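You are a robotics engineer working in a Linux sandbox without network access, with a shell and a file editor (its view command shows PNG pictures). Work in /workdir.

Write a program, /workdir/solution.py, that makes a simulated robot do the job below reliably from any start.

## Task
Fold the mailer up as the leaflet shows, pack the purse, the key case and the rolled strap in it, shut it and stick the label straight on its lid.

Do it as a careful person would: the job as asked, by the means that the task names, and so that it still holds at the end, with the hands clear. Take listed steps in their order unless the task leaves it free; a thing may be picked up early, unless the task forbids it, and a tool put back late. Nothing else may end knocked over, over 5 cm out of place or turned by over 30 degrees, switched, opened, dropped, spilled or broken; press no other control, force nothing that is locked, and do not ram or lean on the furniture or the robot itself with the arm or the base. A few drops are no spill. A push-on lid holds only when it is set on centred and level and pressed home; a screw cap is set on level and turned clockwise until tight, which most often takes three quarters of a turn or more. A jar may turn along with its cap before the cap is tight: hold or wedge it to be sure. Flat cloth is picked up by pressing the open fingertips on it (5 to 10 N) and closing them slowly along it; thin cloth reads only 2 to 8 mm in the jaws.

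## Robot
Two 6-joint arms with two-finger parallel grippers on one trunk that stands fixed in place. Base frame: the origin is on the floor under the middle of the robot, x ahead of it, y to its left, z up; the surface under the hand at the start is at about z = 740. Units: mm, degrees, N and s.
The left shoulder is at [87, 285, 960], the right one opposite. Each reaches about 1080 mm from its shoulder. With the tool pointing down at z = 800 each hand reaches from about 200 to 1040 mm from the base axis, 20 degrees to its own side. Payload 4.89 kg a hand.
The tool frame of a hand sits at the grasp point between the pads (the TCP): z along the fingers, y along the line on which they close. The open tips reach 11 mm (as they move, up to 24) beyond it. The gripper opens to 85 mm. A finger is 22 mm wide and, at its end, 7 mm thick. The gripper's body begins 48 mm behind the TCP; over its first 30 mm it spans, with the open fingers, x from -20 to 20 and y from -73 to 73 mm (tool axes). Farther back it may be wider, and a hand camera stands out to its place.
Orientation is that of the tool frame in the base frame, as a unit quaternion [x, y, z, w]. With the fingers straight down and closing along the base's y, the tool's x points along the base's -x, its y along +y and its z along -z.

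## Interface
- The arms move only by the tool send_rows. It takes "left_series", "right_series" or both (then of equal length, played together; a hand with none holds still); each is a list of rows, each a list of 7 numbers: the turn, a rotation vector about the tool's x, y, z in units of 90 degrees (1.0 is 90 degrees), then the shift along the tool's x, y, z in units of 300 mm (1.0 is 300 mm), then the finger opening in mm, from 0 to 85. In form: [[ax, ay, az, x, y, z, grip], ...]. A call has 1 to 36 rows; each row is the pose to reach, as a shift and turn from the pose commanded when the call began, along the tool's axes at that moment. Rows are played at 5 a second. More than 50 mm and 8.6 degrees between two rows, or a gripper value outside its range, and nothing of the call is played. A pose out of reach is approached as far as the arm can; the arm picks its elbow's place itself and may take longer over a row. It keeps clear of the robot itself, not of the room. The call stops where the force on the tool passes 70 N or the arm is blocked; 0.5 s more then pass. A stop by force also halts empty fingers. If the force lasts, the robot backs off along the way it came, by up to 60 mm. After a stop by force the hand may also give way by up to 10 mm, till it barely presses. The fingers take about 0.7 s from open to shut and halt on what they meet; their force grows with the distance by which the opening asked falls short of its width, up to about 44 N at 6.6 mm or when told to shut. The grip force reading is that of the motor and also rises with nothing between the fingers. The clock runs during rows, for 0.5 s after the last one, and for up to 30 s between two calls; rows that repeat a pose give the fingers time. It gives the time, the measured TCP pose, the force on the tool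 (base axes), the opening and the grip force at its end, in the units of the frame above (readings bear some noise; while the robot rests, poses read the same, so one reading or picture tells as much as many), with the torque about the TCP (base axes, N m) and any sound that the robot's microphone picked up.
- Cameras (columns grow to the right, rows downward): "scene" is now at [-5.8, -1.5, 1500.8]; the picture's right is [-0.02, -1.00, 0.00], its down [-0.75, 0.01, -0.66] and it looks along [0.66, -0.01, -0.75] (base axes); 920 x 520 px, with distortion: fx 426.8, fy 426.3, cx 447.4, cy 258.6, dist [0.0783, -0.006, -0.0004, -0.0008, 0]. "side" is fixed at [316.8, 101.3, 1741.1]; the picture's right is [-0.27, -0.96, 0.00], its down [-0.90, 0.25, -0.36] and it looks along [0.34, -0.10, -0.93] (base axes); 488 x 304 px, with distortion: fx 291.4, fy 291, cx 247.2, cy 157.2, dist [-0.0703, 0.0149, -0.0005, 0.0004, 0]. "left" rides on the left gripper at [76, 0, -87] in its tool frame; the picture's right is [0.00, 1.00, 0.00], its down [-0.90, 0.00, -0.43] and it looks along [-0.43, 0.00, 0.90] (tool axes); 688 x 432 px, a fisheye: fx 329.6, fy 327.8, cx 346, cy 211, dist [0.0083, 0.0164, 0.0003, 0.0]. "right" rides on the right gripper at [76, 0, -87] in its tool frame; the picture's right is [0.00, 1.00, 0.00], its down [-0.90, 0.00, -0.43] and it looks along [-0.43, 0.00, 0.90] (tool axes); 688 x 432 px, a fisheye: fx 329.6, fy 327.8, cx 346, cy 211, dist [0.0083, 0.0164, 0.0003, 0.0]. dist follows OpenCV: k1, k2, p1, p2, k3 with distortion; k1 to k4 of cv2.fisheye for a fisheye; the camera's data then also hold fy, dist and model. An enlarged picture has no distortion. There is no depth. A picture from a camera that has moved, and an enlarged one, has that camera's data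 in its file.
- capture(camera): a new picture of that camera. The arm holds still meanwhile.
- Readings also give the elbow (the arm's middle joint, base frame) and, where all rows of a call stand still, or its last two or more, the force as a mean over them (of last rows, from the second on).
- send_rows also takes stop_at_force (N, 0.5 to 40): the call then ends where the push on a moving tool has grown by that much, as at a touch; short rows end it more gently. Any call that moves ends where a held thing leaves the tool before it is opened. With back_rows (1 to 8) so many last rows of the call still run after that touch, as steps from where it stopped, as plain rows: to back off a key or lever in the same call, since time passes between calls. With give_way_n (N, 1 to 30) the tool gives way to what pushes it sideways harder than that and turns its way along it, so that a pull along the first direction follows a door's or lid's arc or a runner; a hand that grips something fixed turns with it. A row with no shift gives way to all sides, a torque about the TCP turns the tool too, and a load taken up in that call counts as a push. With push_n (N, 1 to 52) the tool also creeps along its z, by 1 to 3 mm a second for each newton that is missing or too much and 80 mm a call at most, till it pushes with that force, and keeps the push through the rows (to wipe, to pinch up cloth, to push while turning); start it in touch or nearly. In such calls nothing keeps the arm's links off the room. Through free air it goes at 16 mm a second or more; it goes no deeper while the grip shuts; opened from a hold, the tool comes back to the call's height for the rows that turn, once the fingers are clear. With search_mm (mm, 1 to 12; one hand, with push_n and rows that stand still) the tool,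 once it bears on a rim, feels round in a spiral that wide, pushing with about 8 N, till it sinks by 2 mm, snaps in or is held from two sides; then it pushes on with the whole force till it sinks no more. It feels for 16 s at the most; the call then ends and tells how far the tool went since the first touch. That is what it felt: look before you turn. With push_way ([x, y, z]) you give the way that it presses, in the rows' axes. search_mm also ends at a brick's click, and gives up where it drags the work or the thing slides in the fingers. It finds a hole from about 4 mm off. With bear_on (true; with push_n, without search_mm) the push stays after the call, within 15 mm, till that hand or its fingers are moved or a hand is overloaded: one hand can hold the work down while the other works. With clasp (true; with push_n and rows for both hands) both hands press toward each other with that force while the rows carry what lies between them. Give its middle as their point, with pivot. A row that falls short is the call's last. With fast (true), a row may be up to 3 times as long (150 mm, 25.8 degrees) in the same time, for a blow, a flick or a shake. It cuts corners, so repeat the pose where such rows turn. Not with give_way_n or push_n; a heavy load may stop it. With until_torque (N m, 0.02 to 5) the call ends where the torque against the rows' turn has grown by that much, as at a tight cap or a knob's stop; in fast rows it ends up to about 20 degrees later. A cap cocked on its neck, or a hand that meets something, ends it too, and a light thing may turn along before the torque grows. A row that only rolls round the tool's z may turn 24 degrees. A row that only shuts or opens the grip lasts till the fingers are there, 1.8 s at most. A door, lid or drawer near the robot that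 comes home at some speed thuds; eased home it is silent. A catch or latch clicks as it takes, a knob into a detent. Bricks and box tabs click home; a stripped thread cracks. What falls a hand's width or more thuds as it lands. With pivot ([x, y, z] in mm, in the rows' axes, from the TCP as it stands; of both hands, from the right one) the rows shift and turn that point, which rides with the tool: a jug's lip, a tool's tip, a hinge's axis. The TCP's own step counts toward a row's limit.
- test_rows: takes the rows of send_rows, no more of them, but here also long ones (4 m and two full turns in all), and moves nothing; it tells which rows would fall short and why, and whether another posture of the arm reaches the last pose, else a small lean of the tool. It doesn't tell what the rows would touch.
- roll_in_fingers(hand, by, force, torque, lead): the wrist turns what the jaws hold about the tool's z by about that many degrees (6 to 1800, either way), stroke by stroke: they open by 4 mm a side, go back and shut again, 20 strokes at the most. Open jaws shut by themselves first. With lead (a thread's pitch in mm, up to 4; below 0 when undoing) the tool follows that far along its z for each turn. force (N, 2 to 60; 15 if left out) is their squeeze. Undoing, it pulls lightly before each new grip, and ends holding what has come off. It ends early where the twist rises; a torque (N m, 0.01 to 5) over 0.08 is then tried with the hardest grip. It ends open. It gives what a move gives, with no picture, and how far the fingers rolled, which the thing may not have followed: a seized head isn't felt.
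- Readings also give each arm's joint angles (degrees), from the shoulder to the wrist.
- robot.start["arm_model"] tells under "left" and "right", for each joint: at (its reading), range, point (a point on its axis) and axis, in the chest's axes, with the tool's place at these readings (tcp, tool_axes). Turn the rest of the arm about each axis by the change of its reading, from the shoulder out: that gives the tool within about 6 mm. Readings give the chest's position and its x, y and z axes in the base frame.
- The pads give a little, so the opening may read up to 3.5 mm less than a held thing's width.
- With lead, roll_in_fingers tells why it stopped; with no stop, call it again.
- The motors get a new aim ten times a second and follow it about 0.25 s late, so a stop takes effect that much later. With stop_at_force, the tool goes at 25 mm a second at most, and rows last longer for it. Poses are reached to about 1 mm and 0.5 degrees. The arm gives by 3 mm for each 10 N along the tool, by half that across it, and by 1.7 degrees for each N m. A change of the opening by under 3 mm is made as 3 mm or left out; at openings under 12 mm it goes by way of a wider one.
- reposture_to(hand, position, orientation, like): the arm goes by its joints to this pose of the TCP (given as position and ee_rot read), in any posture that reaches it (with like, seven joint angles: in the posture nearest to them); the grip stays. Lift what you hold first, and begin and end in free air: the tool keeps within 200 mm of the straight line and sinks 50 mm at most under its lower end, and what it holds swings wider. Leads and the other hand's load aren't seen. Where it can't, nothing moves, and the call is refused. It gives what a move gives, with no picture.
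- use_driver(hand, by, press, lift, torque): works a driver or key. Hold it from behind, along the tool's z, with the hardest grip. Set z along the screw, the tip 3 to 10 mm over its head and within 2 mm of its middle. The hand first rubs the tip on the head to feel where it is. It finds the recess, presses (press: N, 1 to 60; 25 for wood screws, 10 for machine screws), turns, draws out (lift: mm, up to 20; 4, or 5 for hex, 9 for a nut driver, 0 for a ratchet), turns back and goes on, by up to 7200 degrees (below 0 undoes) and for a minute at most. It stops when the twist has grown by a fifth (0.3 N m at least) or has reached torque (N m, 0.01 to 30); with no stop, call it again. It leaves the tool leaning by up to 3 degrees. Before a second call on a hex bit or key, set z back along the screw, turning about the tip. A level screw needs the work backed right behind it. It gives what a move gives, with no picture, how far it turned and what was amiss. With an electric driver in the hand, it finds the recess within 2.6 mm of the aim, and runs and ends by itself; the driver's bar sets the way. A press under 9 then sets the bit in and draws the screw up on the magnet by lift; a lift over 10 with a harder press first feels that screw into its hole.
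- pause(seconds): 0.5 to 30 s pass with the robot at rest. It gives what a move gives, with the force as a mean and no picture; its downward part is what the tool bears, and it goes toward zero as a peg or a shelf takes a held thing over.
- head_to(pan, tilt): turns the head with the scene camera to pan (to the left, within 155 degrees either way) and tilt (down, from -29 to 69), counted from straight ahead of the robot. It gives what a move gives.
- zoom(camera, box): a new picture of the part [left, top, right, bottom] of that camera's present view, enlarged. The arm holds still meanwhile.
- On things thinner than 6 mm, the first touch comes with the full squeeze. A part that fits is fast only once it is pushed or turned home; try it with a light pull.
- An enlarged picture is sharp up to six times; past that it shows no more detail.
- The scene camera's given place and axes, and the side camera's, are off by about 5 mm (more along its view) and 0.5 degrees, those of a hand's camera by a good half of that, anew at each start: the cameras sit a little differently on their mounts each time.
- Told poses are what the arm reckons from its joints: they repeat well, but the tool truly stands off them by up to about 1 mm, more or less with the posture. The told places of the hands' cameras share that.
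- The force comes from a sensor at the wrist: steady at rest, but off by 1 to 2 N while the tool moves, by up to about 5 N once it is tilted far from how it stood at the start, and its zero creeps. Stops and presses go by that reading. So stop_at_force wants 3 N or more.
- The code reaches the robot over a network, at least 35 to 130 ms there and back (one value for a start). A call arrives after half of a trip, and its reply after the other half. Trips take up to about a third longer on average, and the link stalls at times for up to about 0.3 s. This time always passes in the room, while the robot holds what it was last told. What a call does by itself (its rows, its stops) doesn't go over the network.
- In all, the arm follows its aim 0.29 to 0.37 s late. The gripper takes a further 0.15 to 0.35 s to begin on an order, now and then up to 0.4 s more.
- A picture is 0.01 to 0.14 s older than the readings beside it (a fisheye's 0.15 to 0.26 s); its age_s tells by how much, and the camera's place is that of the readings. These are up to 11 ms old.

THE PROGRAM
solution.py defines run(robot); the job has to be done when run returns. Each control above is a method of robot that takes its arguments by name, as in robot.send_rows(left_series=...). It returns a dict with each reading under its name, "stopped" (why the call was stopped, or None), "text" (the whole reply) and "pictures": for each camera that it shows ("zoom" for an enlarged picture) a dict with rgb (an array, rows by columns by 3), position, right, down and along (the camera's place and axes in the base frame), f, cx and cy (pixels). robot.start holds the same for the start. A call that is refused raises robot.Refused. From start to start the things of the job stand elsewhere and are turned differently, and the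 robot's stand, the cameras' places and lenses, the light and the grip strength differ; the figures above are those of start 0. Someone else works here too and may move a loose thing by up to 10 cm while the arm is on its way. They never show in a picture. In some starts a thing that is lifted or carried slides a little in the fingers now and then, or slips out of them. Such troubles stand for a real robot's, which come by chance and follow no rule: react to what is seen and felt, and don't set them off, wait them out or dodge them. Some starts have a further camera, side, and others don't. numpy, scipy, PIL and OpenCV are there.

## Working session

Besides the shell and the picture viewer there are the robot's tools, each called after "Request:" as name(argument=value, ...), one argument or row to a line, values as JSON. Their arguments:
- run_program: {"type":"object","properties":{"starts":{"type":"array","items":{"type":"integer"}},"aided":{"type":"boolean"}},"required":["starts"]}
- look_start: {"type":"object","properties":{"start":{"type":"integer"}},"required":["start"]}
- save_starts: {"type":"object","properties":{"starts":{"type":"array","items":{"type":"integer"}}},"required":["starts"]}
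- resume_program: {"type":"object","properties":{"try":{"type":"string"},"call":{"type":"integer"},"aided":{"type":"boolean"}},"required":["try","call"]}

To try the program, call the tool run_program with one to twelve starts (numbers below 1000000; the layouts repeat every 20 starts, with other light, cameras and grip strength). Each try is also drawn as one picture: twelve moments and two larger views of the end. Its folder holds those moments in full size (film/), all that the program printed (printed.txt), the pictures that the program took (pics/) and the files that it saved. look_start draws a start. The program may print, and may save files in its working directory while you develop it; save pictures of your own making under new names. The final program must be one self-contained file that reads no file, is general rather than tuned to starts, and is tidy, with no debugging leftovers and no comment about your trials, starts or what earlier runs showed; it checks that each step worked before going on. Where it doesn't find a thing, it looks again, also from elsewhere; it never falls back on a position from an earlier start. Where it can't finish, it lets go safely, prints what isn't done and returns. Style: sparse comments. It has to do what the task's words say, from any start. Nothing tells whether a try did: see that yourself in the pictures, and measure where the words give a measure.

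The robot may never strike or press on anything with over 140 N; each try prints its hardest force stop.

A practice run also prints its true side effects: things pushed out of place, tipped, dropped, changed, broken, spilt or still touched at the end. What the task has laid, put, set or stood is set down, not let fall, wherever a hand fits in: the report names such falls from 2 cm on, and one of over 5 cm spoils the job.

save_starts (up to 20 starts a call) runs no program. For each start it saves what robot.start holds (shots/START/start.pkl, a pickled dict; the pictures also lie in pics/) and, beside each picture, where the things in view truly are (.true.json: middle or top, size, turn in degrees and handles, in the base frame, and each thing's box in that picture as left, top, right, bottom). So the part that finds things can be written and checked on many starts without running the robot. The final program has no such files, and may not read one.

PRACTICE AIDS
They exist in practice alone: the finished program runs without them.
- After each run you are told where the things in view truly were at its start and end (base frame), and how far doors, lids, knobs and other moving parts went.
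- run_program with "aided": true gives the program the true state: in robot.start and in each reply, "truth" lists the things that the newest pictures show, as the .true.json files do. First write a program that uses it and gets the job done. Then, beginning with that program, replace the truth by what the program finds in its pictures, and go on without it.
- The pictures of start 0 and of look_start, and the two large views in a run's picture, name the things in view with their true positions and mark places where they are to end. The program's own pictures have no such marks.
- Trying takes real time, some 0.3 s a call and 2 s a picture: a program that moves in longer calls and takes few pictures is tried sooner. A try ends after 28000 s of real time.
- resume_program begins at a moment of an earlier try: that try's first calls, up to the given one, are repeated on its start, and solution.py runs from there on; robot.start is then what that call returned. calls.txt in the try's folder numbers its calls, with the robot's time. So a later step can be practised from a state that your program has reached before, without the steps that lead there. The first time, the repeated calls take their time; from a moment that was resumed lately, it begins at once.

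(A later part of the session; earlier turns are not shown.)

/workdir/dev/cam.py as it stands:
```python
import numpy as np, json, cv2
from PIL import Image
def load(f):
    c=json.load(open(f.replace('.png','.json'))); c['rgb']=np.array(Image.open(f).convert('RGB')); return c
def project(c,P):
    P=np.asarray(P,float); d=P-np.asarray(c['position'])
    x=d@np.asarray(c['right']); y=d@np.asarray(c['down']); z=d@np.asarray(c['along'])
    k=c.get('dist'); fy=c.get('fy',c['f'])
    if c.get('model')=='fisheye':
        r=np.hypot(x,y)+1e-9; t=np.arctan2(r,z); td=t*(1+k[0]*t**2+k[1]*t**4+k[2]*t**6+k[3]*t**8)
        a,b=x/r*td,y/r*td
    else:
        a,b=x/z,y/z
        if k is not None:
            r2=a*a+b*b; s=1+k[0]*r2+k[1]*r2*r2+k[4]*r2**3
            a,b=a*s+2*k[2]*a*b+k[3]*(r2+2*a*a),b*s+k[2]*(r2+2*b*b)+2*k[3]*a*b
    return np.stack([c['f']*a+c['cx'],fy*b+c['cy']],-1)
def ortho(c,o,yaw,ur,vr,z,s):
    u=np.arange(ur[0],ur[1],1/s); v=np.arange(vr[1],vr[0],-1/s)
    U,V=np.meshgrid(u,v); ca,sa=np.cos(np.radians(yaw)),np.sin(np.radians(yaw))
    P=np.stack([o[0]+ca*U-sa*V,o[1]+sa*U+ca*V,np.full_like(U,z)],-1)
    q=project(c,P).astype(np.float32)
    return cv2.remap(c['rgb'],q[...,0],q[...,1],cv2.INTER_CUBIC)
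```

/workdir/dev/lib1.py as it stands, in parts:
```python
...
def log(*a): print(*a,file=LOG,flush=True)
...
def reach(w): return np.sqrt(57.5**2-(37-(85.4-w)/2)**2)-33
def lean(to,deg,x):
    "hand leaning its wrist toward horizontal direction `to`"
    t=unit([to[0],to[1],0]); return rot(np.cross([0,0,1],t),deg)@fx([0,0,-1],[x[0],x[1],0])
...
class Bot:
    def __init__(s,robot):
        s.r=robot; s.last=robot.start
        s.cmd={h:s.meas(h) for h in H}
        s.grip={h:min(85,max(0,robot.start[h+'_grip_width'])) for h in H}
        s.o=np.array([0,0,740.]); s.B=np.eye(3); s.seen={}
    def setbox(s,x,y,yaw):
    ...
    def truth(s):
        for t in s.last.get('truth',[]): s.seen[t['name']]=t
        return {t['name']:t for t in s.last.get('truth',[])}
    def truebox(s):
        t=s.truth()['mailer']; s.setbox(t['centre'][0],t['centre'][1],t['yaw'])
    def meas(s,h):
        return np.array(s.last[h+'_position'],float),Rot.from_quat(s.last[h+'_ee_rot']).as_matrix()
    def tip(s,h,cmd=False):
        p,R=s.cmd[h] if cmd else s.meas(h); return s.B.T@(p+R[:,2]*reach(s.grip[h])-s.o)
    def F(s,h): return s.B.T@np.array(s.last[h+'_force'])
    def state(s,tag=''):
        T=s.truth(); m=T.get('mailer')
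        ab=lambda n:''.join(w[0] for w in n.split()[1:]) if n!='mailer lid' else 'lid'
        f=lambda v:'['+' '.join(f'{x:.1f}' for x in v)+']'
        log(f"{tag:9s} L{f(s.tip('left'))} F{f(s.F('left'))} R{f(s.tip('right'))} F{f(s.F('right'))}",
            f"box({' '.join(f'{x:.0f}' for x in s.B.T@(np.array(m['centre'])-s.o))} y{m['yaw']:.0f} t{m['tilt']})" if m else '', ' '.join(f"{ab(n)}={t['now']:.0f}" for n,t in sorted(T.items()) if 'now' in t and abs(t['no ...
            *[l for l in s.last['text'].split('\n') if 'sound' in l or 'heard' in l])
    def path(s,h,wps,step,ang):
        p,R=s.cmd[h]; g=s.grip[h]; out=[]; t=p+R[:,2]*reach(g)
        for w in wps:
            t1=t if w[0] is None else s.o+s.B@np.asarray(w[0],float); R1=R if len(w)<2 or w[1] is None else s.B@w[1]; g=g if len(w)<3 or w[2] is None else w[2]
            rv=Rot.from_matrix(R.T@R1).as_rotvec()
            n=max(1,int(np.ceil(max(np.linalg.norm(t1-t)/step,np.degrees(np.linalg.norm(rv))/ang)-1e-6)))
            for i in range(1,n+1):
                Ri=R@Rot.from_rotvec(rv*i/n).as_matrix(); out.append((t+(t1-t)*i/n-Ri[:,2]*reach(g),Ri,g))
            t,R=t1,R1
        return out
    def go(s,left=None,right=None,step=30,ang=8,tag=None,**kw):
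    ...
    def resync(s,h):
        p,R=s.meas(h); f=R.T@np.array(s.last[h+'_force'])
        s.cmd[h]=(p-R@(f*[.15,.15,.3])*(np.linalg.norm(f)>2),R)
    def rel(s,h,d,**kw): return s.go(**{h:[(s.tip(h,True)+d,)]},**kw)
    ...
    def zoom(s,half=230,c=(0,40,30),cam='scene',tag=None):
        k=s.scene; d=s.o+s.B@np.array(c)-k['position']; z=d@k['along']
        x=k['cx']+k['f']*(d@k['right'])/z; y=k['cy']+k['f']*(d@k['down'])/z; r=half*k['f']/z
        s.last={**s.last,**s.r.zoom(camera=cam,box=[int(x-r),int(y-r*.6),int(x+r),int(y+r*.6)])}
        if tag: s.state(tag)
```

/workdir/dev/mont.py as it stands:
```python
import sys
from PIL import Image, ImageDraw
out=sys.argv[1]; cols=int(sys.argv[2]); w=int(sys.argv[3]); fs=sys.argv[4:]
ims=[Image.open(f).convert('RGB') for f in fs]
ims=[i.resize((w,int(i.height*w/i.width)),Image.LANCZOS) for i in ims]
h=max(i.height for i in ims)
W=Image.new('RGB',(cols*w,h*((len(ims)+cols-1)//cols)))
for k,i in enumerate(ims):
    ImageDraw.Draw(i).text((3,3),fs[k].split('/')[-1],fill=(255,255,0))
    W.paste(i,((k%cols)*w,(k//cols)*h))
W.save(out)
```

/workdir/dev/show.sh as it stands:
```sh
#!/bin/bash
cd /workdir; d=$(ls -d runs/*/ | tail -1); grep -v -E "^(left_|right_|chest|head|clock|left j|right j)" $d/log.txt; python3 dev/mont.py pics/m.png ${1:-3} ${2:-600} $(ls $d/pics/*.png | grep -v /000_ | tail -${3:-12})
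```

Request:
run_program(
  starts=[0],
  aided=true,
)

```text
start 0: the program ran to its end; ended at 28 s after 18 calls; force stops 0; side effects: parcel is still touched; picture: runs/006_start0/film.png
truly, at the start (base frame, mm): mailer middle [637.0, 42.0, 741.0], turned -81.0 degrees; purse middle [617.0, 347.0, 758.0], turned -77.0 degrees; mailer inside top [641.0, 43.0, 743.0], turned -81.0 degrees; key case middle [702.0, 357.0, 758.0], turned -88.0 degrees; rolled strap middle [786.0, 366.0, 759.0], turned 97.0 degrees; label middle [633.0, -272.0, 815.0], turned -82.0 degrees; label feeder middle [692.0, -263.0, 777.0], turned -82.0 degrees; mailer right inner wall middle [665.0, -138.0, 741.0], turned to 0.0 degrees (shut 90.0, open 0.0); mailer right wall top middle [660.0, -108.0, 741.0], turned to 0.0 degrees (shut 90.0, open 0.0); mailer right front ear middle [575.0, -82.0, 741.0], turned to -0.0 degrees (shut 90.0, open 0.0); mailer right outer wall middle [655.0, -77.0, 741.0], turned to -0.0 degrees (shut 90.0, open 0.0); mailer right back ear middle [734.0, -58.0, 741.0], turned to 0.0 degrees (shut 90.0, open 0.0); mailer front wall middle [557.0, 30.0, 741.0], turned to -0.0 degrees (shut 90.0, open 0.0); mailer left inner wall middle [610.0, 222.0, 741.0], turned to 0.0 degrees (shut 90.0, open 0.0); order board middle [702.0, 357.0, 744.0], turned -83.0 degrees; mailer right lid wing middle [813.0, -34.0, 741.0], turned to 0.0 degrees (shut 90.0, open 0.0)
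truly, at the end (base frame, mm): mailer middle [640.0, 42.0, 741.0], turned -81.0 degrees; purse middle [617.0, 347.0, 758.0], turned -77.0 degrees; mailer inside top [644.0, 43.0, 743.0], turned -81.0 degrees; key case middle [702.0, 357.0, 758.0], turned -88.0 degrees; rolled strap middle [786.0, 366.0, 759.0], turned 97.0 degrees; label middle [633.0, -272.0, 815.0], turned -82.0 degrees; mailer front wall middle [560.0, 29.0, 742.0], turned to 1.0 degrees (shut 90.0, open 0.0); mailer left outer wall middle [620.0, 162.0, 742.0], turned to 0.1 degrees (shut 90.0, open 0.0); mailer left back ear middle [700.0, 167.0, 742.0], turned to 0.0 degrees (shut 90.0, open 0.0); mailer back wall middle [720.0, 55.0, 741.0], turned to 0.0 degrees (shut 90.0, open 0.0); mailer left wall top middle [615.0, 192.0, 742.0], turned to -0.0 degrees (shut 90.0, open 0.0); mailer right front ear middle [579.0, -83.0, 742.0], turned to 0.0 degrees (shut 90.0, open 0.0); mailer left front ear middle [542.0, 141.0, 742.0], turned to 0.0 degrees (shut 90.0, open 0.0); mailer left inner wall middle [610.0, 222.0, 742.0], turned to -0.0 degrees (shut 90.0, open 0.0); mailer left lid wing middle [783.0, 169.0, 741.0], turned to 0.0 degrees (shut 90.0, open 0.0); mailer lid middle [799.0, 68.0, 742.0], turned to -0.0 degrees (shut 90.0, open 0.0)
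truly, parts that move: mailer right inner wall turns from 90 (shut) to 0 (open) degrees: 0 at the start, 0 to 0 on the way, 0 at the end; mailer right wall top turns from 90 (shut) to 0 (open) degrees: 0 at the start, 0 to 0 on the way, 0 at the end; mailer right front ear turns from 90 (shut) to 0 (open) degrees: -0 at the start, -0 to -0 on the way, 0 at the end; mailer right outer wall turns from 90 (shut) to 0 (open) degrees: -0 at the start, -0 to -0 on the way, 0 at the end; mailer right back ear turns from 90 (shut) to 0 (open) degrees: 0 at the start, 0 to 0 on the way, 0 at the end; mailer front wall turns from 90 (shut) to 0 (open) degrees: -0 at the start, -0 to 3.1 on the way, 1 at the end; mailer left inner wall turns from 90 (shut) to 0 (open) degrees: 0 at the start, 0 to 0 on the way, -0 at the end; mailer right lid wing turns from 90 (shut) to 0 (open) degrees: 0 at the start, 0 to 0 on the way, 0 at the end
```

```bash
/workdir/dev/show.sh
```

```text
start     L[-346.1 -67.0 302.2] F[0.0 0.0 0.0] R[214.5 -55.3 270.9] F[0.0 0.0 0.0] box(0 0 1 y-81 t0)  
over      L[-49.9 25.1 11.6] F[0.5 0.2 -0.9] R[50.2 -29.9 100.4] F[0.2 -0.3 -0.1] box(0 0 1 y-81 t0)  
Lhold     L[-50.3 25.5 6.3] F[-0.8 -7.1 25.0] R[50.2 -30.3 100.8] F[0.2 -0.1 -0.5] box(0 0 1 y-81 t0)  
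beside    L[-50.3 25.6 6.3] F[-1.1 -6.3 25.1] R[30.0 -125.1 1.1] F[-0.1 0.1 0.1] box(0 0 1 y-81 t0)  
edge      L[-50.2 26.2 6.5] F[-0.3 -3.7 23.9] R[29.9 -118.8 1.0] F[-0.2 0.2 -0.5] box(0 2 1 y-81 t0)  stopped in row 6 (right hand): the force on the tool changed by as muc
build     L[-50.2 26.2 6.5] F[0.0 -3.6 23.4] R[30.1 -117.8 1.1] F[1.7 -5.3 1.4] box(0 2 1 y-81 t0)  
lift      L[-50.2 26.3 6.5] F[0.1 -3.3 23.1] R[30.1 -117.3 3.2] F[1.4 -3.6 -1.4] box(0 2 1 y-81 t0) fw=2 
lift      L[-50.2 26.7 6.5] F[0.2 -2.1 23.2] R[29.9 -116.6 5.6] F[-0.7 -3.2 -1.1] box(0 3 1 y-81 t0) fw=3 
lift      L[-50.1 26.8 6.5] F[0.3 -2.6 25.6] R[29.9 -111.5 10.1] F[0.2 -0.2 -0.4] box(0 3 1 y-81 t0) fw=1 
lift      L[-50.1 26.8 6.5] F[0.4 -2.2 25.5] R[30.1 -107.6 13.0] F[0.2 -0.7 -0.8] box(0 3 1 y-81 t0) fw=1 
lift      L[-50.1 26.8 6.5] F[0.4 -2.4 25.4] R[30.0 -104.0 15.8] F[-0.0 -0.2 0.0] box(0 3 1 y-81 t0) fw=1 
lift      L[-50.1 26.8 6.5] F[0.5 -2.5 25.1] R[29.9 -100.1 19.1] F[0.1 -0.2 -0.6] box(0 3 1 y-81 t0) fw=1 
lift      L[-50.1 26.8 6.5] F[0.1 -2.3 25.7] R[29.6 -96.0 22.0] F[0.2 -0.2 0.2] box(0 3 1 y-81 t0) fw=1 
lift      L[-50.1 26.8 6.5] F[0.6 -2.3 25.1] R[29.9 -92.1 24.7] F[0.2 -0.0 -0.7] box(0 3 1 y-81 t0) fw=1 
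lift      L[-50.1 26.8 6.5] F[0.3 -2.3 26.0] R[30.0 -87.8 27.7] F[-0.2 0.0 -0.6] box(0 3 1 y-81 t0) fw=1 
lift      L[-50.1 26.8 6.5] F[0.5 -2.7 25.8] R[30.1 -83.7 30.7] F[0.1 -0.4 -0.5] box(0 3 1 y-81 t0) fw=1 
off       L[-50.1 26.8 6.5] F[0.5 -2.1 25.3] R[30.0 -104.0 31.2] F[0.3 0.2 -0.5] box(0 3 1 y-81 t0) fw=1 
```

```bash
cd /workdir; cat > dev/e1.py <<'E'
def run(robot):
    b=Bot(robot); b.scene=robot.start['pictures']['scene']; b.truebox(); b.state('start')
    RL=lean([-1,0.3],25,[-1,0]); RR=lean([0,-1],0,[0,-1])
    b.go(left=[([-40,25,150],RL,0),([-40,25,12],)],right=[([50,-150,200],RR,0),([50,-30,100],)],tag='over')
    b.go(left=[(None,)]*6,push_n=40,push_way=[0,0,-1],bear_on=True,tag='Lhold')
    b.resync('right')
    b.go(right=[([30,-123,15],),([30,-123,0.3],)],step=15,tag='beside')
    b.go(right=[(None,)]*12,push_n=10,push_way=[0,1,0],tag='build')
    t=b.tip('right',True)
    b.go(right=[(t+[0,54*(1-np.cos(a)),54*np.sin(a)],) for a in np.radians(np.arange(5,31,5))],push_n=10,push_way=[0,1,0.2],tag='lift30')
    b.zoom()
    b.rel('right',[0,-25,0],step=5,tag='off')
    b.zoom()
    b.go(right=[([30,-140,3],)],tag='down')
    for v,z in [(-100,3),(-90,10),(-80,25),(-67,35),(-55,35),(-45,35),(-35,30)]:
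        b.go(right=[([30,v,z],)],step=5,tag='push')
        b.go(right=[(None,)]*5,tag='hold')
        b.rel('right',[0,-25,0],step=10,tag='  off')
    b.r.pause(seconds=10); b.go(right=[(None,)],tag='later')
    b.zoom()
E
cat dev/lib1.py dev/e1.py > solution.py
```

```text
(no output)
```

Request:
run_program(
  starts=[0],
  aided=true,
)

```text
start 0: the program ran to its end; ended at 68 s after 33 calls; force stops 0; side effects: parcel is still touched; picture: runs/007_start0/film.png
truly, at the start (base frame, mm): mailer middle [637.0, 42.0, 741.0], turned -81.0 degrees; purse middle [617.0, 347.0, 758.0], turned -77.0 degrees; mailer inside top [641.0, 43.0, 743.0], turned -81.0 degrees; key case middle [702.0, 357.0, 758.0], turned -88.0 degrees; rolled strap middle [786.0, 366.0, 759.0], turned 97.0 degrees; label middle [633.0, -272.0, 815.0], turned -82.0 degrees; label feeder middle [692.0, -263.0, 777.0], turned -82.0 degrees; mailer right inner wall middle [665.0, -138.0, 741.0], turned to 0.0 degrees (shut 90.0, open 0.0); mailer right wall top middle [660.0, -108.0, 741.0], turned to 0.0 degrees (shut 90.0, open 0.0); mailer right front ear middle [575.0, -82.0, 741.0], turned to -0.0 degrees (shut 90.0, open 0.0); mailer right outer wall middle [655.0, -77.0, 741.0], turned to -0.0 degrees (shut 90.0, open 0.0); mailer right back ear middle [734.0, -58.0, 741.0], turned to 0.0 degrees (shut 90.0, open 0.0); mailer front wall middle [557.0, 30.0, 741.0], turned to -0.0 degrees (shut 90.0, open 0.0); mailer left inner wall middle [610.0, 222.0, 741.0], turned to 0.0 degrees (shut 90.0, open 0.0); order board middle [702.0, 357.0, 744.0], turned -83.0 degrees; mailer right lid wing middle [813.0, -34.0, 741.0], turned to 0.0 degrees (shut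 90.0, open 0.0)
truly, at the end (base frame, mm): mailer middle [648.0, 43.0, 741.0], turned -77.0 degrees; purse middle [617.0, 347.0, 758.0], turned -77.0 degrees; mailer inside top [652.0, 44.0, 743.0], turned -77.0 degrees; key case middle [702.0, 357.0, 758.0], turned -88.0 degrees; rolled strap middle [786.0, 366.0, 759.0], turned 97.0 degrees; label middle [633.0, -272.0, 815.0], turned -82.0 degrees; mailer front wall middle [569.0, 25.0, 742.0], turned to 0.8 degrees (shut 90.0, open 0.0); mailer back wall middle [727.0, 61.0, 742.0], turned to 0.1 degrees (shut 90.0, open 0.0); mailer left outer wall middle [621.0, 161.0, 742.0], turned to 0.3 degrees (shut 90.0, open 0.0); mailer left back ear middle [700.0, 171.0, 742.0], turned to 0.1 degrees (shut 90.0, open 0.0); mailer right front ear middle [595.0, -86.0, 742.0], turned to 0.0 degrees (shut 90.0, open 0.0); mailer left wall top middle [614.0, 191.0, 742.0], turned to -0.0 degrees (shut 90.0, open 0.0); mailer left front ear middle [544.0, 135.0, 742.0], turned to 0.0 degrees (shut 90.0, open 0.0); mailer right outer wall middle [675.0, -75.0, 742.0], turned to 0.8 degrees (shut 90.0, open 0.0); mailer left inner wall middle [607.0, 220.0, 742.0], turned to -0.0 degrees (shut 90.0, open 0.0); mailer lid middle [805.0, 79.0, 742.0], turned to -0.1 degrees (shut 90.0, open 0.0)
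truly, parts that move: mailer right inner wall turns from 90 (shut) to 0 (open) degrees: 0 at the start, 0 to 0 on the way, 0 at the end; mailer right wall top turns from 90 (shut) to 0 (open) degrees: 0 at the start, 0 to 0 on the way, -0 at the end; mailer right front ear turns from 90 (shut) to 0 (open) degrees: -0 at the start, -0 to -0 on the way, 0 at the end; mailer right outer wall turns from 90 (shut) to 0 (open) degrees: -0 at the start, -0 to 0.8 on the way, 0.8 at the end; mailer right back ear turns from 90 (shut) to 0 (open) degrees: 0 at the start, 0 to 0 on the way, 0 at the end; mailer front wall turns from 90 (shut) to 0 (open) degrees: -0 at the start, -0 to 0.8 on the way, 0.8 at the end; mailer left inner wall turns from 90 (shut) to 0 (open) degrees: 0 at the start, 0 to 0 on the way, -0 at the end; mailer right lid wing turns from 90 (shut) to 0 (open) degrees: 0 at the start, 0 to 0 on the way, 0 at the end
```

```bash
/workdir/dev/show.sh
```

```text
start     L[-346.1 -67.0 302.2] F[0.0 0.0 0.0] R[214.5 -55.3 270.9] F[0.0 0.0 0.0] box(0 0 1 y-81 t0)  
over      L[-40.1 25.6 11.6] F[0.7 -0.0 -0.6] R[50.2 -29.7 100.1] F[0.3 -0.6 -0.6] box(0 0 1 y-81 t0)  
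Lhold     L[-40.3 25.6 6.1] F[-1.7 -10.7 39.0] R[50.0 -30.5 100.7] F[0.3 -0.4 -0.5] box(0 0 1 y-81 t0)  
beside    L[-40.3 25.9 6.2] F[-1.7 -10.1 39.1] R[30.5 -122.8 0.3] F[-0.0 -0.3 0.5] box(0 1 1 y-81 t0)  
build     L[-40.2 26.7 6.3] F[-1.6 -6.9 37.5] R[30.5 -117.1 0.1] F[2.3 -8.9 2.6] box(0 2 1 y-81 t0)  
lift30    L[-40.2 27.3 6.3] F[-0.5 -5.7 40.0] R[30.2 -105.5 27.5] F[-0.1 -0.3 -0.4] box(0 3 1 y-81 t0)  
off       L[-40.2 27.2 6.3] F[-0.5 -5.4 39.3] R[30.4 -130.3 27.6] F[-0.1 -0.1 -0.3] box(0 3 1 y-81 t0)  
down      L[-40.2 27.2 6.3] F[-0.1 -5.6 39.9] R[29.9 -139.4 2.9] F[0.1 -0.2 -0.1] box(0 3 1 y-81 t0)  
push      L[-41.4 31.9 6.3] F[-2.8 7.6 38.0] R[32.0 -106.2 1.7] F[5.4 -18.7 2.6] box(1 11 1 y-77 t0)  
hold      L[-41.5 32.0 6.2] F[-3.1 8.2 38.1] R[32.2 -105.8 1.7] F[5.5 -17.8 2.6] box(-0 11 1 y-77 t0)  
  off     L[-41.5 32.1 6.3] F[-3.5 7.3 38.4] R[30.6 -124.0 3.2] F[-0.1 0.2 -0.3] box(-0 12 1 y-77 t0) fw=1 
push      L[-41.4 32.0 6.3] F[-2.9 6.9 39.2] R[30.6 -89.5 10.1] F[-0.2 -0.2 -0.1] box(1 11 1 y-77 t0) fw=1 row=1 
hold      L[-41.4 31.8 6.3] F[-3.1 7.2 38.9] R[30.5 -89.5 10.2] F[-0.4 -0.0 0.2] box(1 11 1 y-77 t0) fw=1 row=1 
  off     L[-41.4 31.8 6.3] F[-3.4 6.9 38.5] R[30.1 -114.4 10.5] F[-0.1 0.7 -0.1] box(1 11 1 y-77 t0) fw=1 
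push      L[-41.3 31.7 6.3] F[-2.7 6.3 39.0] R[30.4 -79.4 24.8] F[-0.1 -0.2 -0.5] box(1 11 1 y-77 t0) fw=1 row=1 
hold      L[-41.3 31.6 6.3] F[-3.0 6.1 39.0] R[30.3 -79.4 24.9] F[0.1 -0.1 -0.4] box(1 11 1 y-77 t0) fw=1 row=1 
  off     L[-41.2 31.6 6.3] F[-3.5 4.5 41.5] R[30.2 -104.4 25.1] F[0.4 0.3 -0.5] box(1 11 1 y-77 t0) fw=1 
push      L[-41.2 31.6 6.3] F[-2.5 3.9 42.0] R[30.2 -67.0 34.6] F[-0.2 -0.6 -0.2] box(1 11 1 y-77 t0) fw=1 row=1 
hold      L[-41.2 31.6 6.3] F[-2.9 4.2 41.6] R[30.3 -66.9 35.0] F[-0.2 -0.5 -0.1] box(1 11 1 y-77 t0) fw=1 row=1 
  off     L[-41.2 31.6 6.3] F[-2.5 4.2 41.1] R[30.0 -91.5 35.3] F[-0.0 0.4 -0.2] box(1 11 1 y-77 t0) fw=1 
push      L[-41.2 31.4 6.3] F[-2.5 3.9 42.0] R[30.1 -54.6 35.1] F[-0.2 -0.3 -0.1] box(1 11 1 y-77 t0) fw=1 row=1 
hold      L[-41.2 31.4 6.3] F[-2.7 4.0 41.5] R[30.1 -54.7 35.0] F[-0.0 -0.2 0.1] box(1 11 1 y-77 t0) fw=1 row=1 
  off     L[-41.2 31.4 6.3] F[-2.6 4.4 41.4] R[30.3 -79.2 34.7] F[-0.1 0.1 0.1] box(1 11 1 y-77 t0) fw=1 row=1 
push      L[-41.0 31.4 6.3] F[-1.7 4.0 41.5] R[29.7 -44.5 34.9] F[-0.2 -0.5 0.2] box(1 11 1 y-77 t0) fw=1 row=1 
hold      L[-41.0 31.3 6.3] F[-1.9 3.5 42.0] R[29.7 -44.5 35.0] F[-0.4 -0.6 0.2] box(1 11 1 y-77 t0) fw=1 row=1 
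  off     L[-41.0 31.3 6.3] F[-2.2 4.2 41.3] R[30.1 -69.7 35.1] F[0.0 0.3 0.1] box(1 11 1 y-77 t0) fw=1 row=1 
push      L[-41.0 31.3 6.3] F[-2.2 3.2 42.1] R[30.2 -34.4 30.3] F[0.2 -0.3 -0.2] box(1 11 1 y-77 t0) fw=1 row=1 
hold      L[-40.9 31.3 6.3] F[-2.4 3.7 42.0] R[30.2 -34.5 30.3] F[0.1 -0.4 -0.5] box(1 11 1 y-77 t0) fw=1 row=1 
  off     L[-41.0 31.2 6.3] F[-2.4 3.6 41.6] R[30.6 -59.7 30.3] F[0.5 -0.1 0.1] box(1 11 1 y-77 t0) fw=1 row=1 
later     L[-40.8 31.1 6.5] F[-1.9 3.1 42.3] R[30.6 -59.5 30.4] F[0.3 -0.0 -0.3] box(1 11 1 y-77 t0) fw=1 row=1 
```

```bash
cd /workdir; cat > dev/e2.py <<'E'
def run(robot):
    b=Bot(robot); b.scene=robot.start['pictures']['scene']; b.o=np.zeros(3)
    # left camera looks along -y at the right hand
    RL=lean([0,1],55,[0,-1])
    b.go(left=[([600,60,900],RL,85)],right=[([600,-120,950],lean([0,1],0,[0,-1]),0)],tag='a')
    def shot(box):
        r=robot.zoom(camera='left',box=box); log('cam',r['pictures']['zoom']['position'],r['pictures']['zoom']['along'],'R',b.meas('right'))
    robot.capture(camera='left')
    shot([200,0,490,200])
    b.go(right=[(None,None,85)]*5)
    shot([150,0,540,250])
    b.go(right=[(None,lean([0,1],0,[-1,0]),0)]*5)
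    shot([200,0,490,200])
E
cat dev/lib1.py dev/e2.py > solution.py
```

```text
(no output)
```

Request:
run_program(
  starts=[0],
)

```text
start 0: the program ran to its end; ended at 10 s after 7 calls; force stops 0; side effects: none; picture: runs/008_start0/film.png
truly, at the start (base frame, mm): mailer middle [637.0, 42.0, 741.0], turned -81.0 degrees; purse middle [617.0, 347.0, 758.0], turned -77.0 degrees; mailer inside top [641.0, 43.0, 743.0], turned -81.0 degrees; key case middle [702.0, 357.0, 758.0], turned -88.0 degrees; rolled strap middle [786.0, 366.0, 759.0], turned 97.0 degrees; label middle [633.0, -272.0, 815.0], turned -82.0 degrees; label feeder middle [692.0, -263.0, 777.0], turned -82.0 degrees; mailer right inner wall middle [665.0, -138.0, 741.0], turned to 0.0 degrees (shut 90.0, open 0.0); mailer right wall top middle [660.0, -108.0, 741.0], turned to 0.0 degrees (shut 90.0, open 0.0); mailer right front ear middle [575.0, -82.0, 741.0], turned to -0.0 degrees (shut 90.0, open 0.0); mailer right outer wall middle [655.0, -77.0, 741.0], turned to -0.0 degrees (shut 90.0, open 0.0); mailer right back ear middle [734.0, -58.0, 741.0], turned to 0.0 degrees (shut 90.0, open 0.0); mailer front wall middle [557.0, 30.0, 741.0], turned to -0.0 degrees (shut 90.0, open 0.0); mailer left inner wall middle [610.0, 222.0, 741.0], turned to 0.0 degrees (shut 90.0, open 0.0); order board middle [702.0, 357.0, 744.0], turned -83.0 degrees; mailer right lid wing middle [813.0, -34.0, 741.0], turned to 0.0 degrees (shut 90.0, open 0.0)
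truly, at the end (base frame, mm): mailer middle [637.0, 42.0, 741.0], turned -81.0 degrees; purse middle [617.0, 347.0, 758.0], turned -77.0 degrees; mailer inside top [641.0, 43.0, 743.0], turned -81.0 degrees; key case middle [702.0, 357.0, 758.0], turned -88.0 degrees; rolled strap middle [786.0, 366.0, 759.0], turned 97.0 degrees; label middle [633.0, -272.0, 815.0], turned -82.0 degrees; mailer front wall middle [557.0, 30.0, 741.0], turned to -0.0 degrees (shut 90.0, open 0.0); mailer left front ear middle [541.0, 142.0, 741.0], turned to -0.0 degrees (shut 90.0, open 0.0); mailer left outer wall middle [619.0, 162.0, 741.0], turned to -0.0 degrees (shut 90.0, open 0.0); mailer back wall middle [718.0, 54.0, 741.0], turned to -0.0 degrees (shut 90.0, open 0.0); mailer left wall top middle [614.0, 192.0, 741.0], turned to 0.0 degrees (shut 90.0, open 0.0); mailer left back ear middle [699.0, 166.0, 741.0], turned to 0.0 degrees (shut 90.0, open 0.0); mailer right front ear middle [575.0, -82.0, 741.0], turned to -0.0 degrees (shut 90.0, open 0.0); mailer left inner wall middle [610.0, 222.0, 741.0], turned to 0.0 degrees (shut 90.0, open 0.0); mailer right outer wall middle [655.0, -77.0, 741.0], turned to -0.0 degrees (shut 90.0, open 0.0); mailer right wall top middle [660.0, -108.0, 741.0], turned to 0.0 degrees (shut 90.0, open 0.0)
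truly, parts that move: mailer right inner wall turns from 90 (shut) to 0 (open) degrees: 0 at the start, 0 to 0 on the way, 0 at the end; mailer right wall top turns from 90 (shut) to 0 (open) degrees: 0 at the start, 0 to 0 on the way, 0 at the end; mailer right front ear turns from 90 (shut) to 0 (open) degrees: -0 at the start, -0 to -0 on the way, -0 at the end; mailer right outer wall turns from 90 (shut) to 0 (open) degrees: -0 at the start, -0 to -0 on the way, -0 at the end; mailer right back ear turns from 90 (shut) to 0 (open) degrees: 0 at the start, 0 to 0 on the way, 0 at the end; mailer front wall turns from 90 (shut) to 0 (open) degrees: -0 at the start, -0 to -0 on the way, -0 at the end; mailer left inner wall turns from 90 (shut) to 0 (open) degrees: 0 at the start, 0 to 0 on the way, 0 at the end; mailer right lid wing turns from 90 (shut) to 0 (open) degrees: 0 at the start, 0 to 0 on the way, 0 at the end
```

```bash
/workdir/dev/show.sh 2 700
```

```text
a         L[599.8 59.7 899.4] F[0.3 -1.7 -0.4] R[599.7 -120.5 950.3] F[-0.1 -0.4 -0.3]   
cam [ 600.7   96.3 1017.7] [-0.  -0.5 -0.9] R (array([ 599.7, -120.4,  974.5]), array([[ 0., -1.,  0.],
       [-1.,  0., -0.],
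       [ 0.,  0., -1.]]))
cam [ 600.5   96.4 1018. ] [ 0.  -0.5 -0.9] R (array([ 600.3, -120.5,  961. ]), array([[-0., -1., -0.],
       [-1.,  0., -0.],
       [ 0.,  0., -1.]]))
cam [ 600.5   96.4 1018. ] [ 0.  -0.5 -0.9] R (array([ 599.9, -120.5,  974.3]), array([[-1.,  0., -0.],
       [ 0.,  1., -0.],
       [-0., -0., -1.]]))
```

View /workdir/pics/m.png

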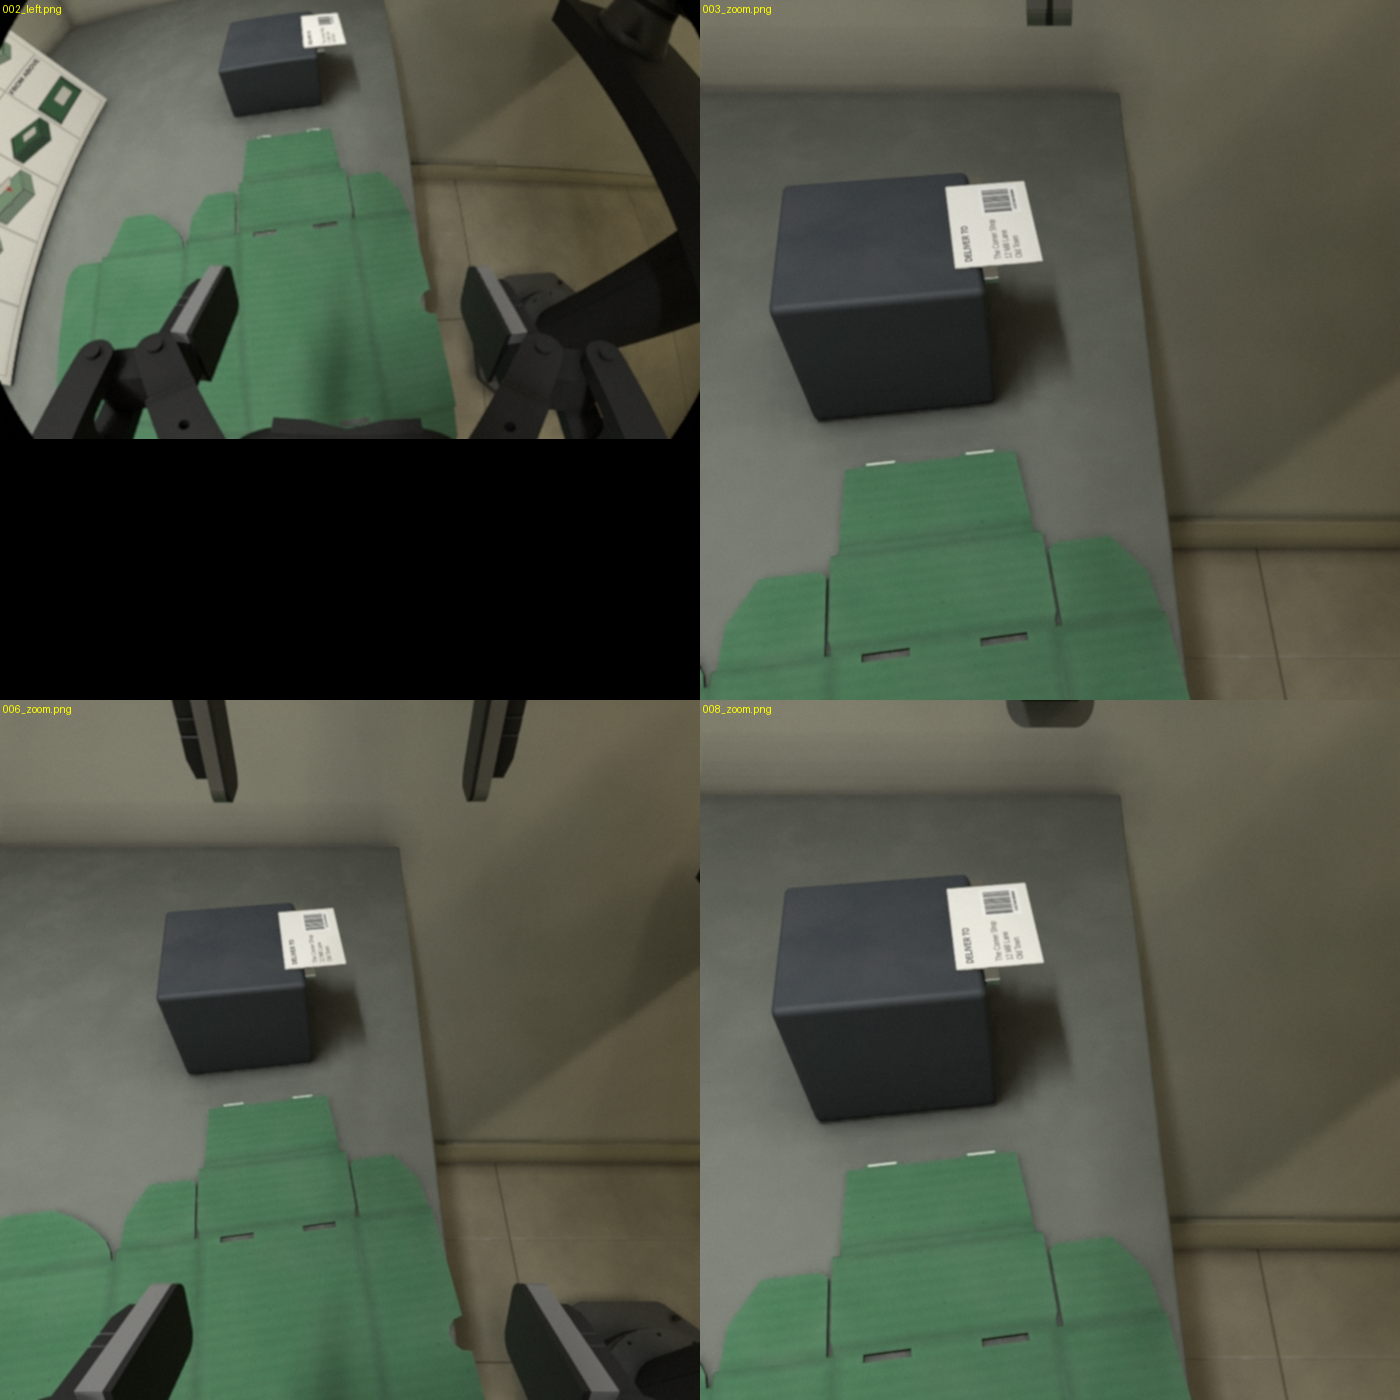

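```bash
cd /workdir; cat > dev/e2.py <<'E'
def run(robot):
    b=Bot(robot); b.scene=robot.start['pictures']['scene']; b.o=np.zeros(3)
    RL=lean([0,1],65,[0,-1])
    b.go(left=[([600,80,900],RL,85)],right=[([600,-90,840],lean([0,-1],45,[0,-1]),0)],tag='a')
    def shot(box):
        r=robot.zoom(camera='left',box=box); p,R=b.meas('right'); log(json.dumps([p.tolist(),R.tolist()]))
    shot([200,0,490,290])
    b.go(right=[(None,None,85)]*5)
    shot([200,0,490,290])
    b.go(right=[(None,lean([0,-1],45,[-1,0]),0)]*5)
    shot([200,0,490,290])
E
cat dev/lib1.py dev/e2.py > solution.py
```

```text
(no output)
```

Request:
run_program(
  starts=[0],
  aided=true,
)

```text
start 0: the program ran to its end; ended at 10 s after 6 calls; force stops 0; side effects: none; picture: runs/009_start0/film.png
truly, at the start (base frame, mm): mailer middle [637.0, 42.0, 741.0], turned -81.0 degrees; purse middle [617.0, 347.0, 758.0], turned -77.0 degrees; mailer inside top [641.0, 43.0, 743.0], turned -81.0 degrees; key case middle [702.0, 357.0, 758.0], turned -88.0 degrees; rolled strap middle [786.0, 366.0, 759.0], turned 97.0 degrees; label middle [633.0, -272.0, 815.0], turned -82.0 degrees; label feeder middle [692.0, -263.0, 777.0], turned -82.0 degrees; mailer right inner wall middle [665.0, -138.0, 741.0], turned to 0.0 degrees (shut 90.0, open 0.0); mailer right wall top middle [660.0, -108.0, 741.0], turned to 0.0 degrees (shut 90.0, open 0.0); mailer right front ear middle [575.0, -82.0, 741.0], turned to -0.0 degrees (shut 90.0, open 0.0); mailer right outer wall middle [655.0, -77.0, 741.0], turned to -0.0 degrees (shut 90.0, open 0.0); mailer right back ear middle [734.0, -58.0, 741.0], turned to 0.0 degrees (shut 90.0, open 0.0); mailer front wall middle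 [557.0, 30.0, 741.0], turned to -0.0 degrees (shut 90.0, open 0.0); mailer left inner wall middle [610.0, 222.0, 741.0], turned to 0.0 degrees (shut 90.0, open 0.0); order board middle [702.0, 357.0, 744.0], turned -83.0 degrees; mailer right lid wing middle [813.0, -34.0, 741.0], turned to 0.0 degrees (shut 90.0, open 0.0)
truly, at the end (base frame, mm): mailer middle [637.0, 42.0, 741.0], turned -81.0 degrees; purse middle [617.0, 347.0, 758.0], turned -77.0 degrees; mailer inside top [641.0, 43.0, 743.0], turned -81.0 degrees; key case middle [702.0, 357.0, 758.0], turned -88.0 degrees; rolled strap middle [786.0, 366.0, 759.0], turned 97.0 degrees; label middle [633.0, -272.0, 815.0], turned -82.0 degrees; mailer right front ear middle [575.0, -82.0, 741.0], turned to -0.0 degrees (shut 90.0, open 0.0); mailer right wall top middle [660.0, -108.0, 741.0], turned to 0.0 degrees (shut 90.0, open 0.0); mailer right outer wall middle [655.0, -77.0, 741.0], turned to -0.0 degrees (shut 90.0, open 0.0); mailer right inner wall middle [665.0, -138.0, 741.0], turned to 0.0 degrees (shut 90.0, open 0.0); mailer front wall middle [557.0, 30.0, 741.0], turned to -0.0 degrees (shut 90.0, open 0.0); mailer left outer wall middle [619.0, 162.0, 741.0], turned to -0.0 degrees (shut 90.0, open 0.0); mailer left front ear middle [541.0, 142.0, 741.0], turned to -0.0 degrees (shut 90.0, open 0.0); mailer right back ear middle [734.0, -58.0, 741.0], turned to 0.0 degrees (shut 90.0, open 0.0); mailer left wall top middle [614.0, 192.0, 741.0], turned to 0.0 degrees (shut 90.0, open 0.0); label feeder middle [692.0, -263.0, 777.0], turned -82.0 degrees
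truly, parts that move: mailer right inner wall turns from 90 (shut) to 0 (open) degrees: 0 at the start, 0 to 0 on the way, 0 at the end; mailer right wall top turns from 90 (shut) to 0 (open) degrees: 0 at the start, 0 to 0 on the way, 0 at the end; mailer right front ear turns from 90 (shut) to 0 (open) degrees: -0 at the start, -0 to -0 on the way, -0 at the end; mailer right outer wall turns from 90 (shut) to 0 (open) degrees: -0 at the start, -0 to -0 on the way, -0 at the end; mailer right back ear turns from 90 (shut) to 0 (open) degrees: 0 at the start, 0 to 0 on the way, 0 at the end; mailer front wall turns from 90 (shut) to 0 (open) degrees: -0 at the start, -0 to -0 on the way, -0 at the end; mailer left inner wall turns from 90 (shut) to 0 (open) degrees: 0 at the start, 0 to 0 on the way, 0 at the end; mailer right lid wing turns from 90 (shut) to 0 (open) degrees: 0 at the start, 0 to 0 on the way, 0 at the end
```

```bash
cd /workdir; python3 - <<'E'
import sys,glob; sys.path.insert(0,'dev')
from cam import *
d=sorted(glob.glob('runs/*/'))[-1]
L=[json.loads(l) for l in open(d+'log.txt') if l.startswith('[[')]
out=[]
for f,(p,R),ax in zip(sorted(glob.glob(d+'pics/*zoom.png')),L,(1,1,0)):
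    c=load(f); p=np.array(p); R=np.array(R); s=4
    a=np.arange(-80,80 if ax else 110,1/s); z=np.arange(-150,35,1/s); A,Z=np.meshgrid(a,z)
    P=p+A[...,None]*R[:,ax]+Z[...,None]*R[:,2]
    q=project(c,P).astype(np.float32); im=cv2.remap(c['rgb'],q[...,0],q[...,1],cv2.INTER_CUBIC)
    im=(255*(im/255.)**0.55).astype(np.uint8)
    for u in range(-80,111,10):
        for v in range(-150,35,10): cv2.circle(im,((u+80)*s,(v+150)*s),2 if u==0 or v==0 else 1,(255,0,0),-1)
    out.append(im)
Image.fromarray(np.hstack(out)).save('pics/m.png')
E
```

```text
(no output)
```

View /workdir/pics/m.png

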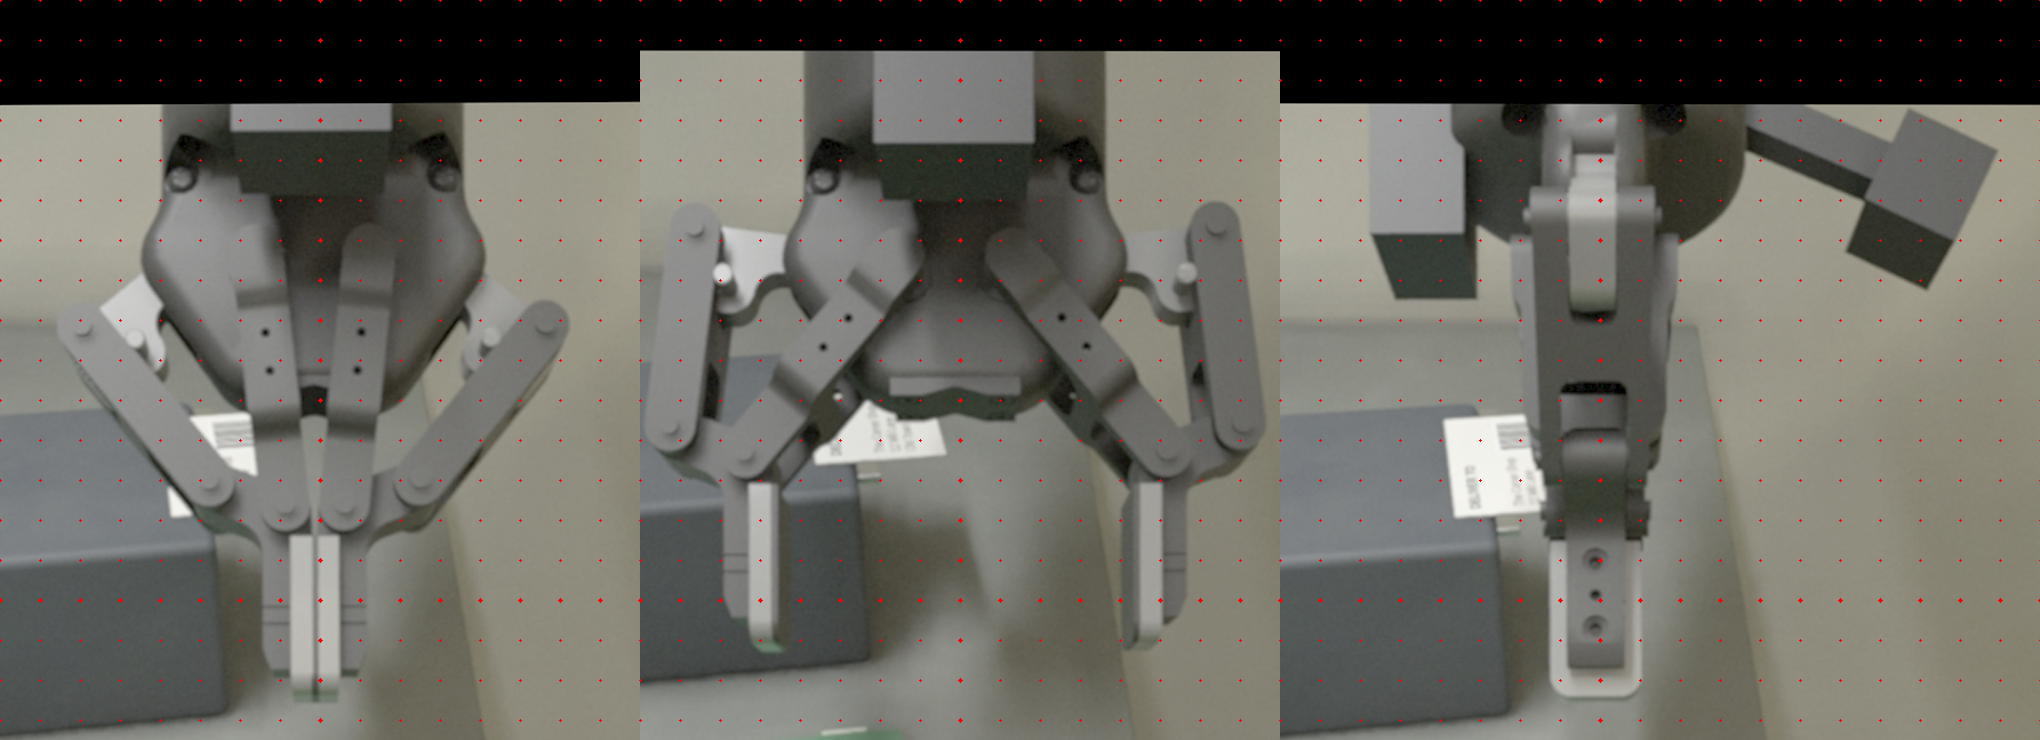

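```bash
cd /workdir
python3 - <<'E'
s=open('dev/lib1.py').read()
s=s.replace("s.seen={}","s.seen={}; s.pt={h:np.zeros(3) for h in H}")
s=s.replace("return s.B.T@(p+R[:,2]*reach(s.grip[h])-s.o)","return s.B.T@(p+R@s.off(h,s.grip[h])-s.o)\n    def off(s,h,g): return s.pt[h]+[0,0,reach(g)]")
s=s.replace("t=p+R[:,2]*reach(g)","t=p+R@s.off(h,g)").replace("-Ri[:,2]*reach(g)","-Ri@s.off(h,g)")
open('dev/lib1.py','w').write(s)
E
cat > dev/e1.py <<'E'
def run(robot):
    b=Bot(robot); b.scene=robot.start['pictures']['scene']; b.truebox(); b.state('start')
    RL=lean([-1,0.5],30,[-1,0]); RR=lean([0,-1],3,[1,0])
    # tool x=+u, z=-w -> y=-v : outer finger is +y
    b.pt['right']=np.array([0,42.5,0])
    b.go(left=[([-30,35,150],RL,0),([-30,35,12],)],right=[([60,-150,200],RR,85),([40,-115,60],)],tag='over')
    b.go(left=[(None,)]*6,push_n=35,push_way=[0,0,-1],bear_on=True,tag='Lhold')
    b.resync('right')
    b.go(right=[([30,-112,15],),([30,-112,0.6],)],step=15,tag='beside')
    b.go(right=[(None,)]*10,push_n=7,push_way=[0,1,0],tag='build')
    t=b.tip('right',True)
    for k in range(3):
        b.rel('right',[0,k,8],step=3,push_n=7,push_way=[0,1,0.15*k],tag='lift')
    b.zoom()
    b.rel('right',[0,-15,0],step=5,tag='off')
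    b.zoom()
    if b.truth()['mailer front wall']['now']<8:
        b.rel('right',[0,-15,30])
        b.pt['right']=np.array([0,-6.2,0]); b.resync('right')
        b.go(right=[([30,-114,30],lean([0,-1],0,[1,0]),0)]*5+[([30,-114,0.2],)],step=15,tag='beside')
        b.go(right=[(None,)]*10,push_n=7,push_way=[0,1,0],tag='build')
        for k in range(3):
            b.rel('right',[0,k,8],step=3,push_n=7,push_way=[0,1,0.15*k],tag='lift')
        b.rel('right',[0,-15,0],step=5,tag='off')
E
cat dev/lib1.py dev/e1.py > solution.py
```

```text
(no output)
```

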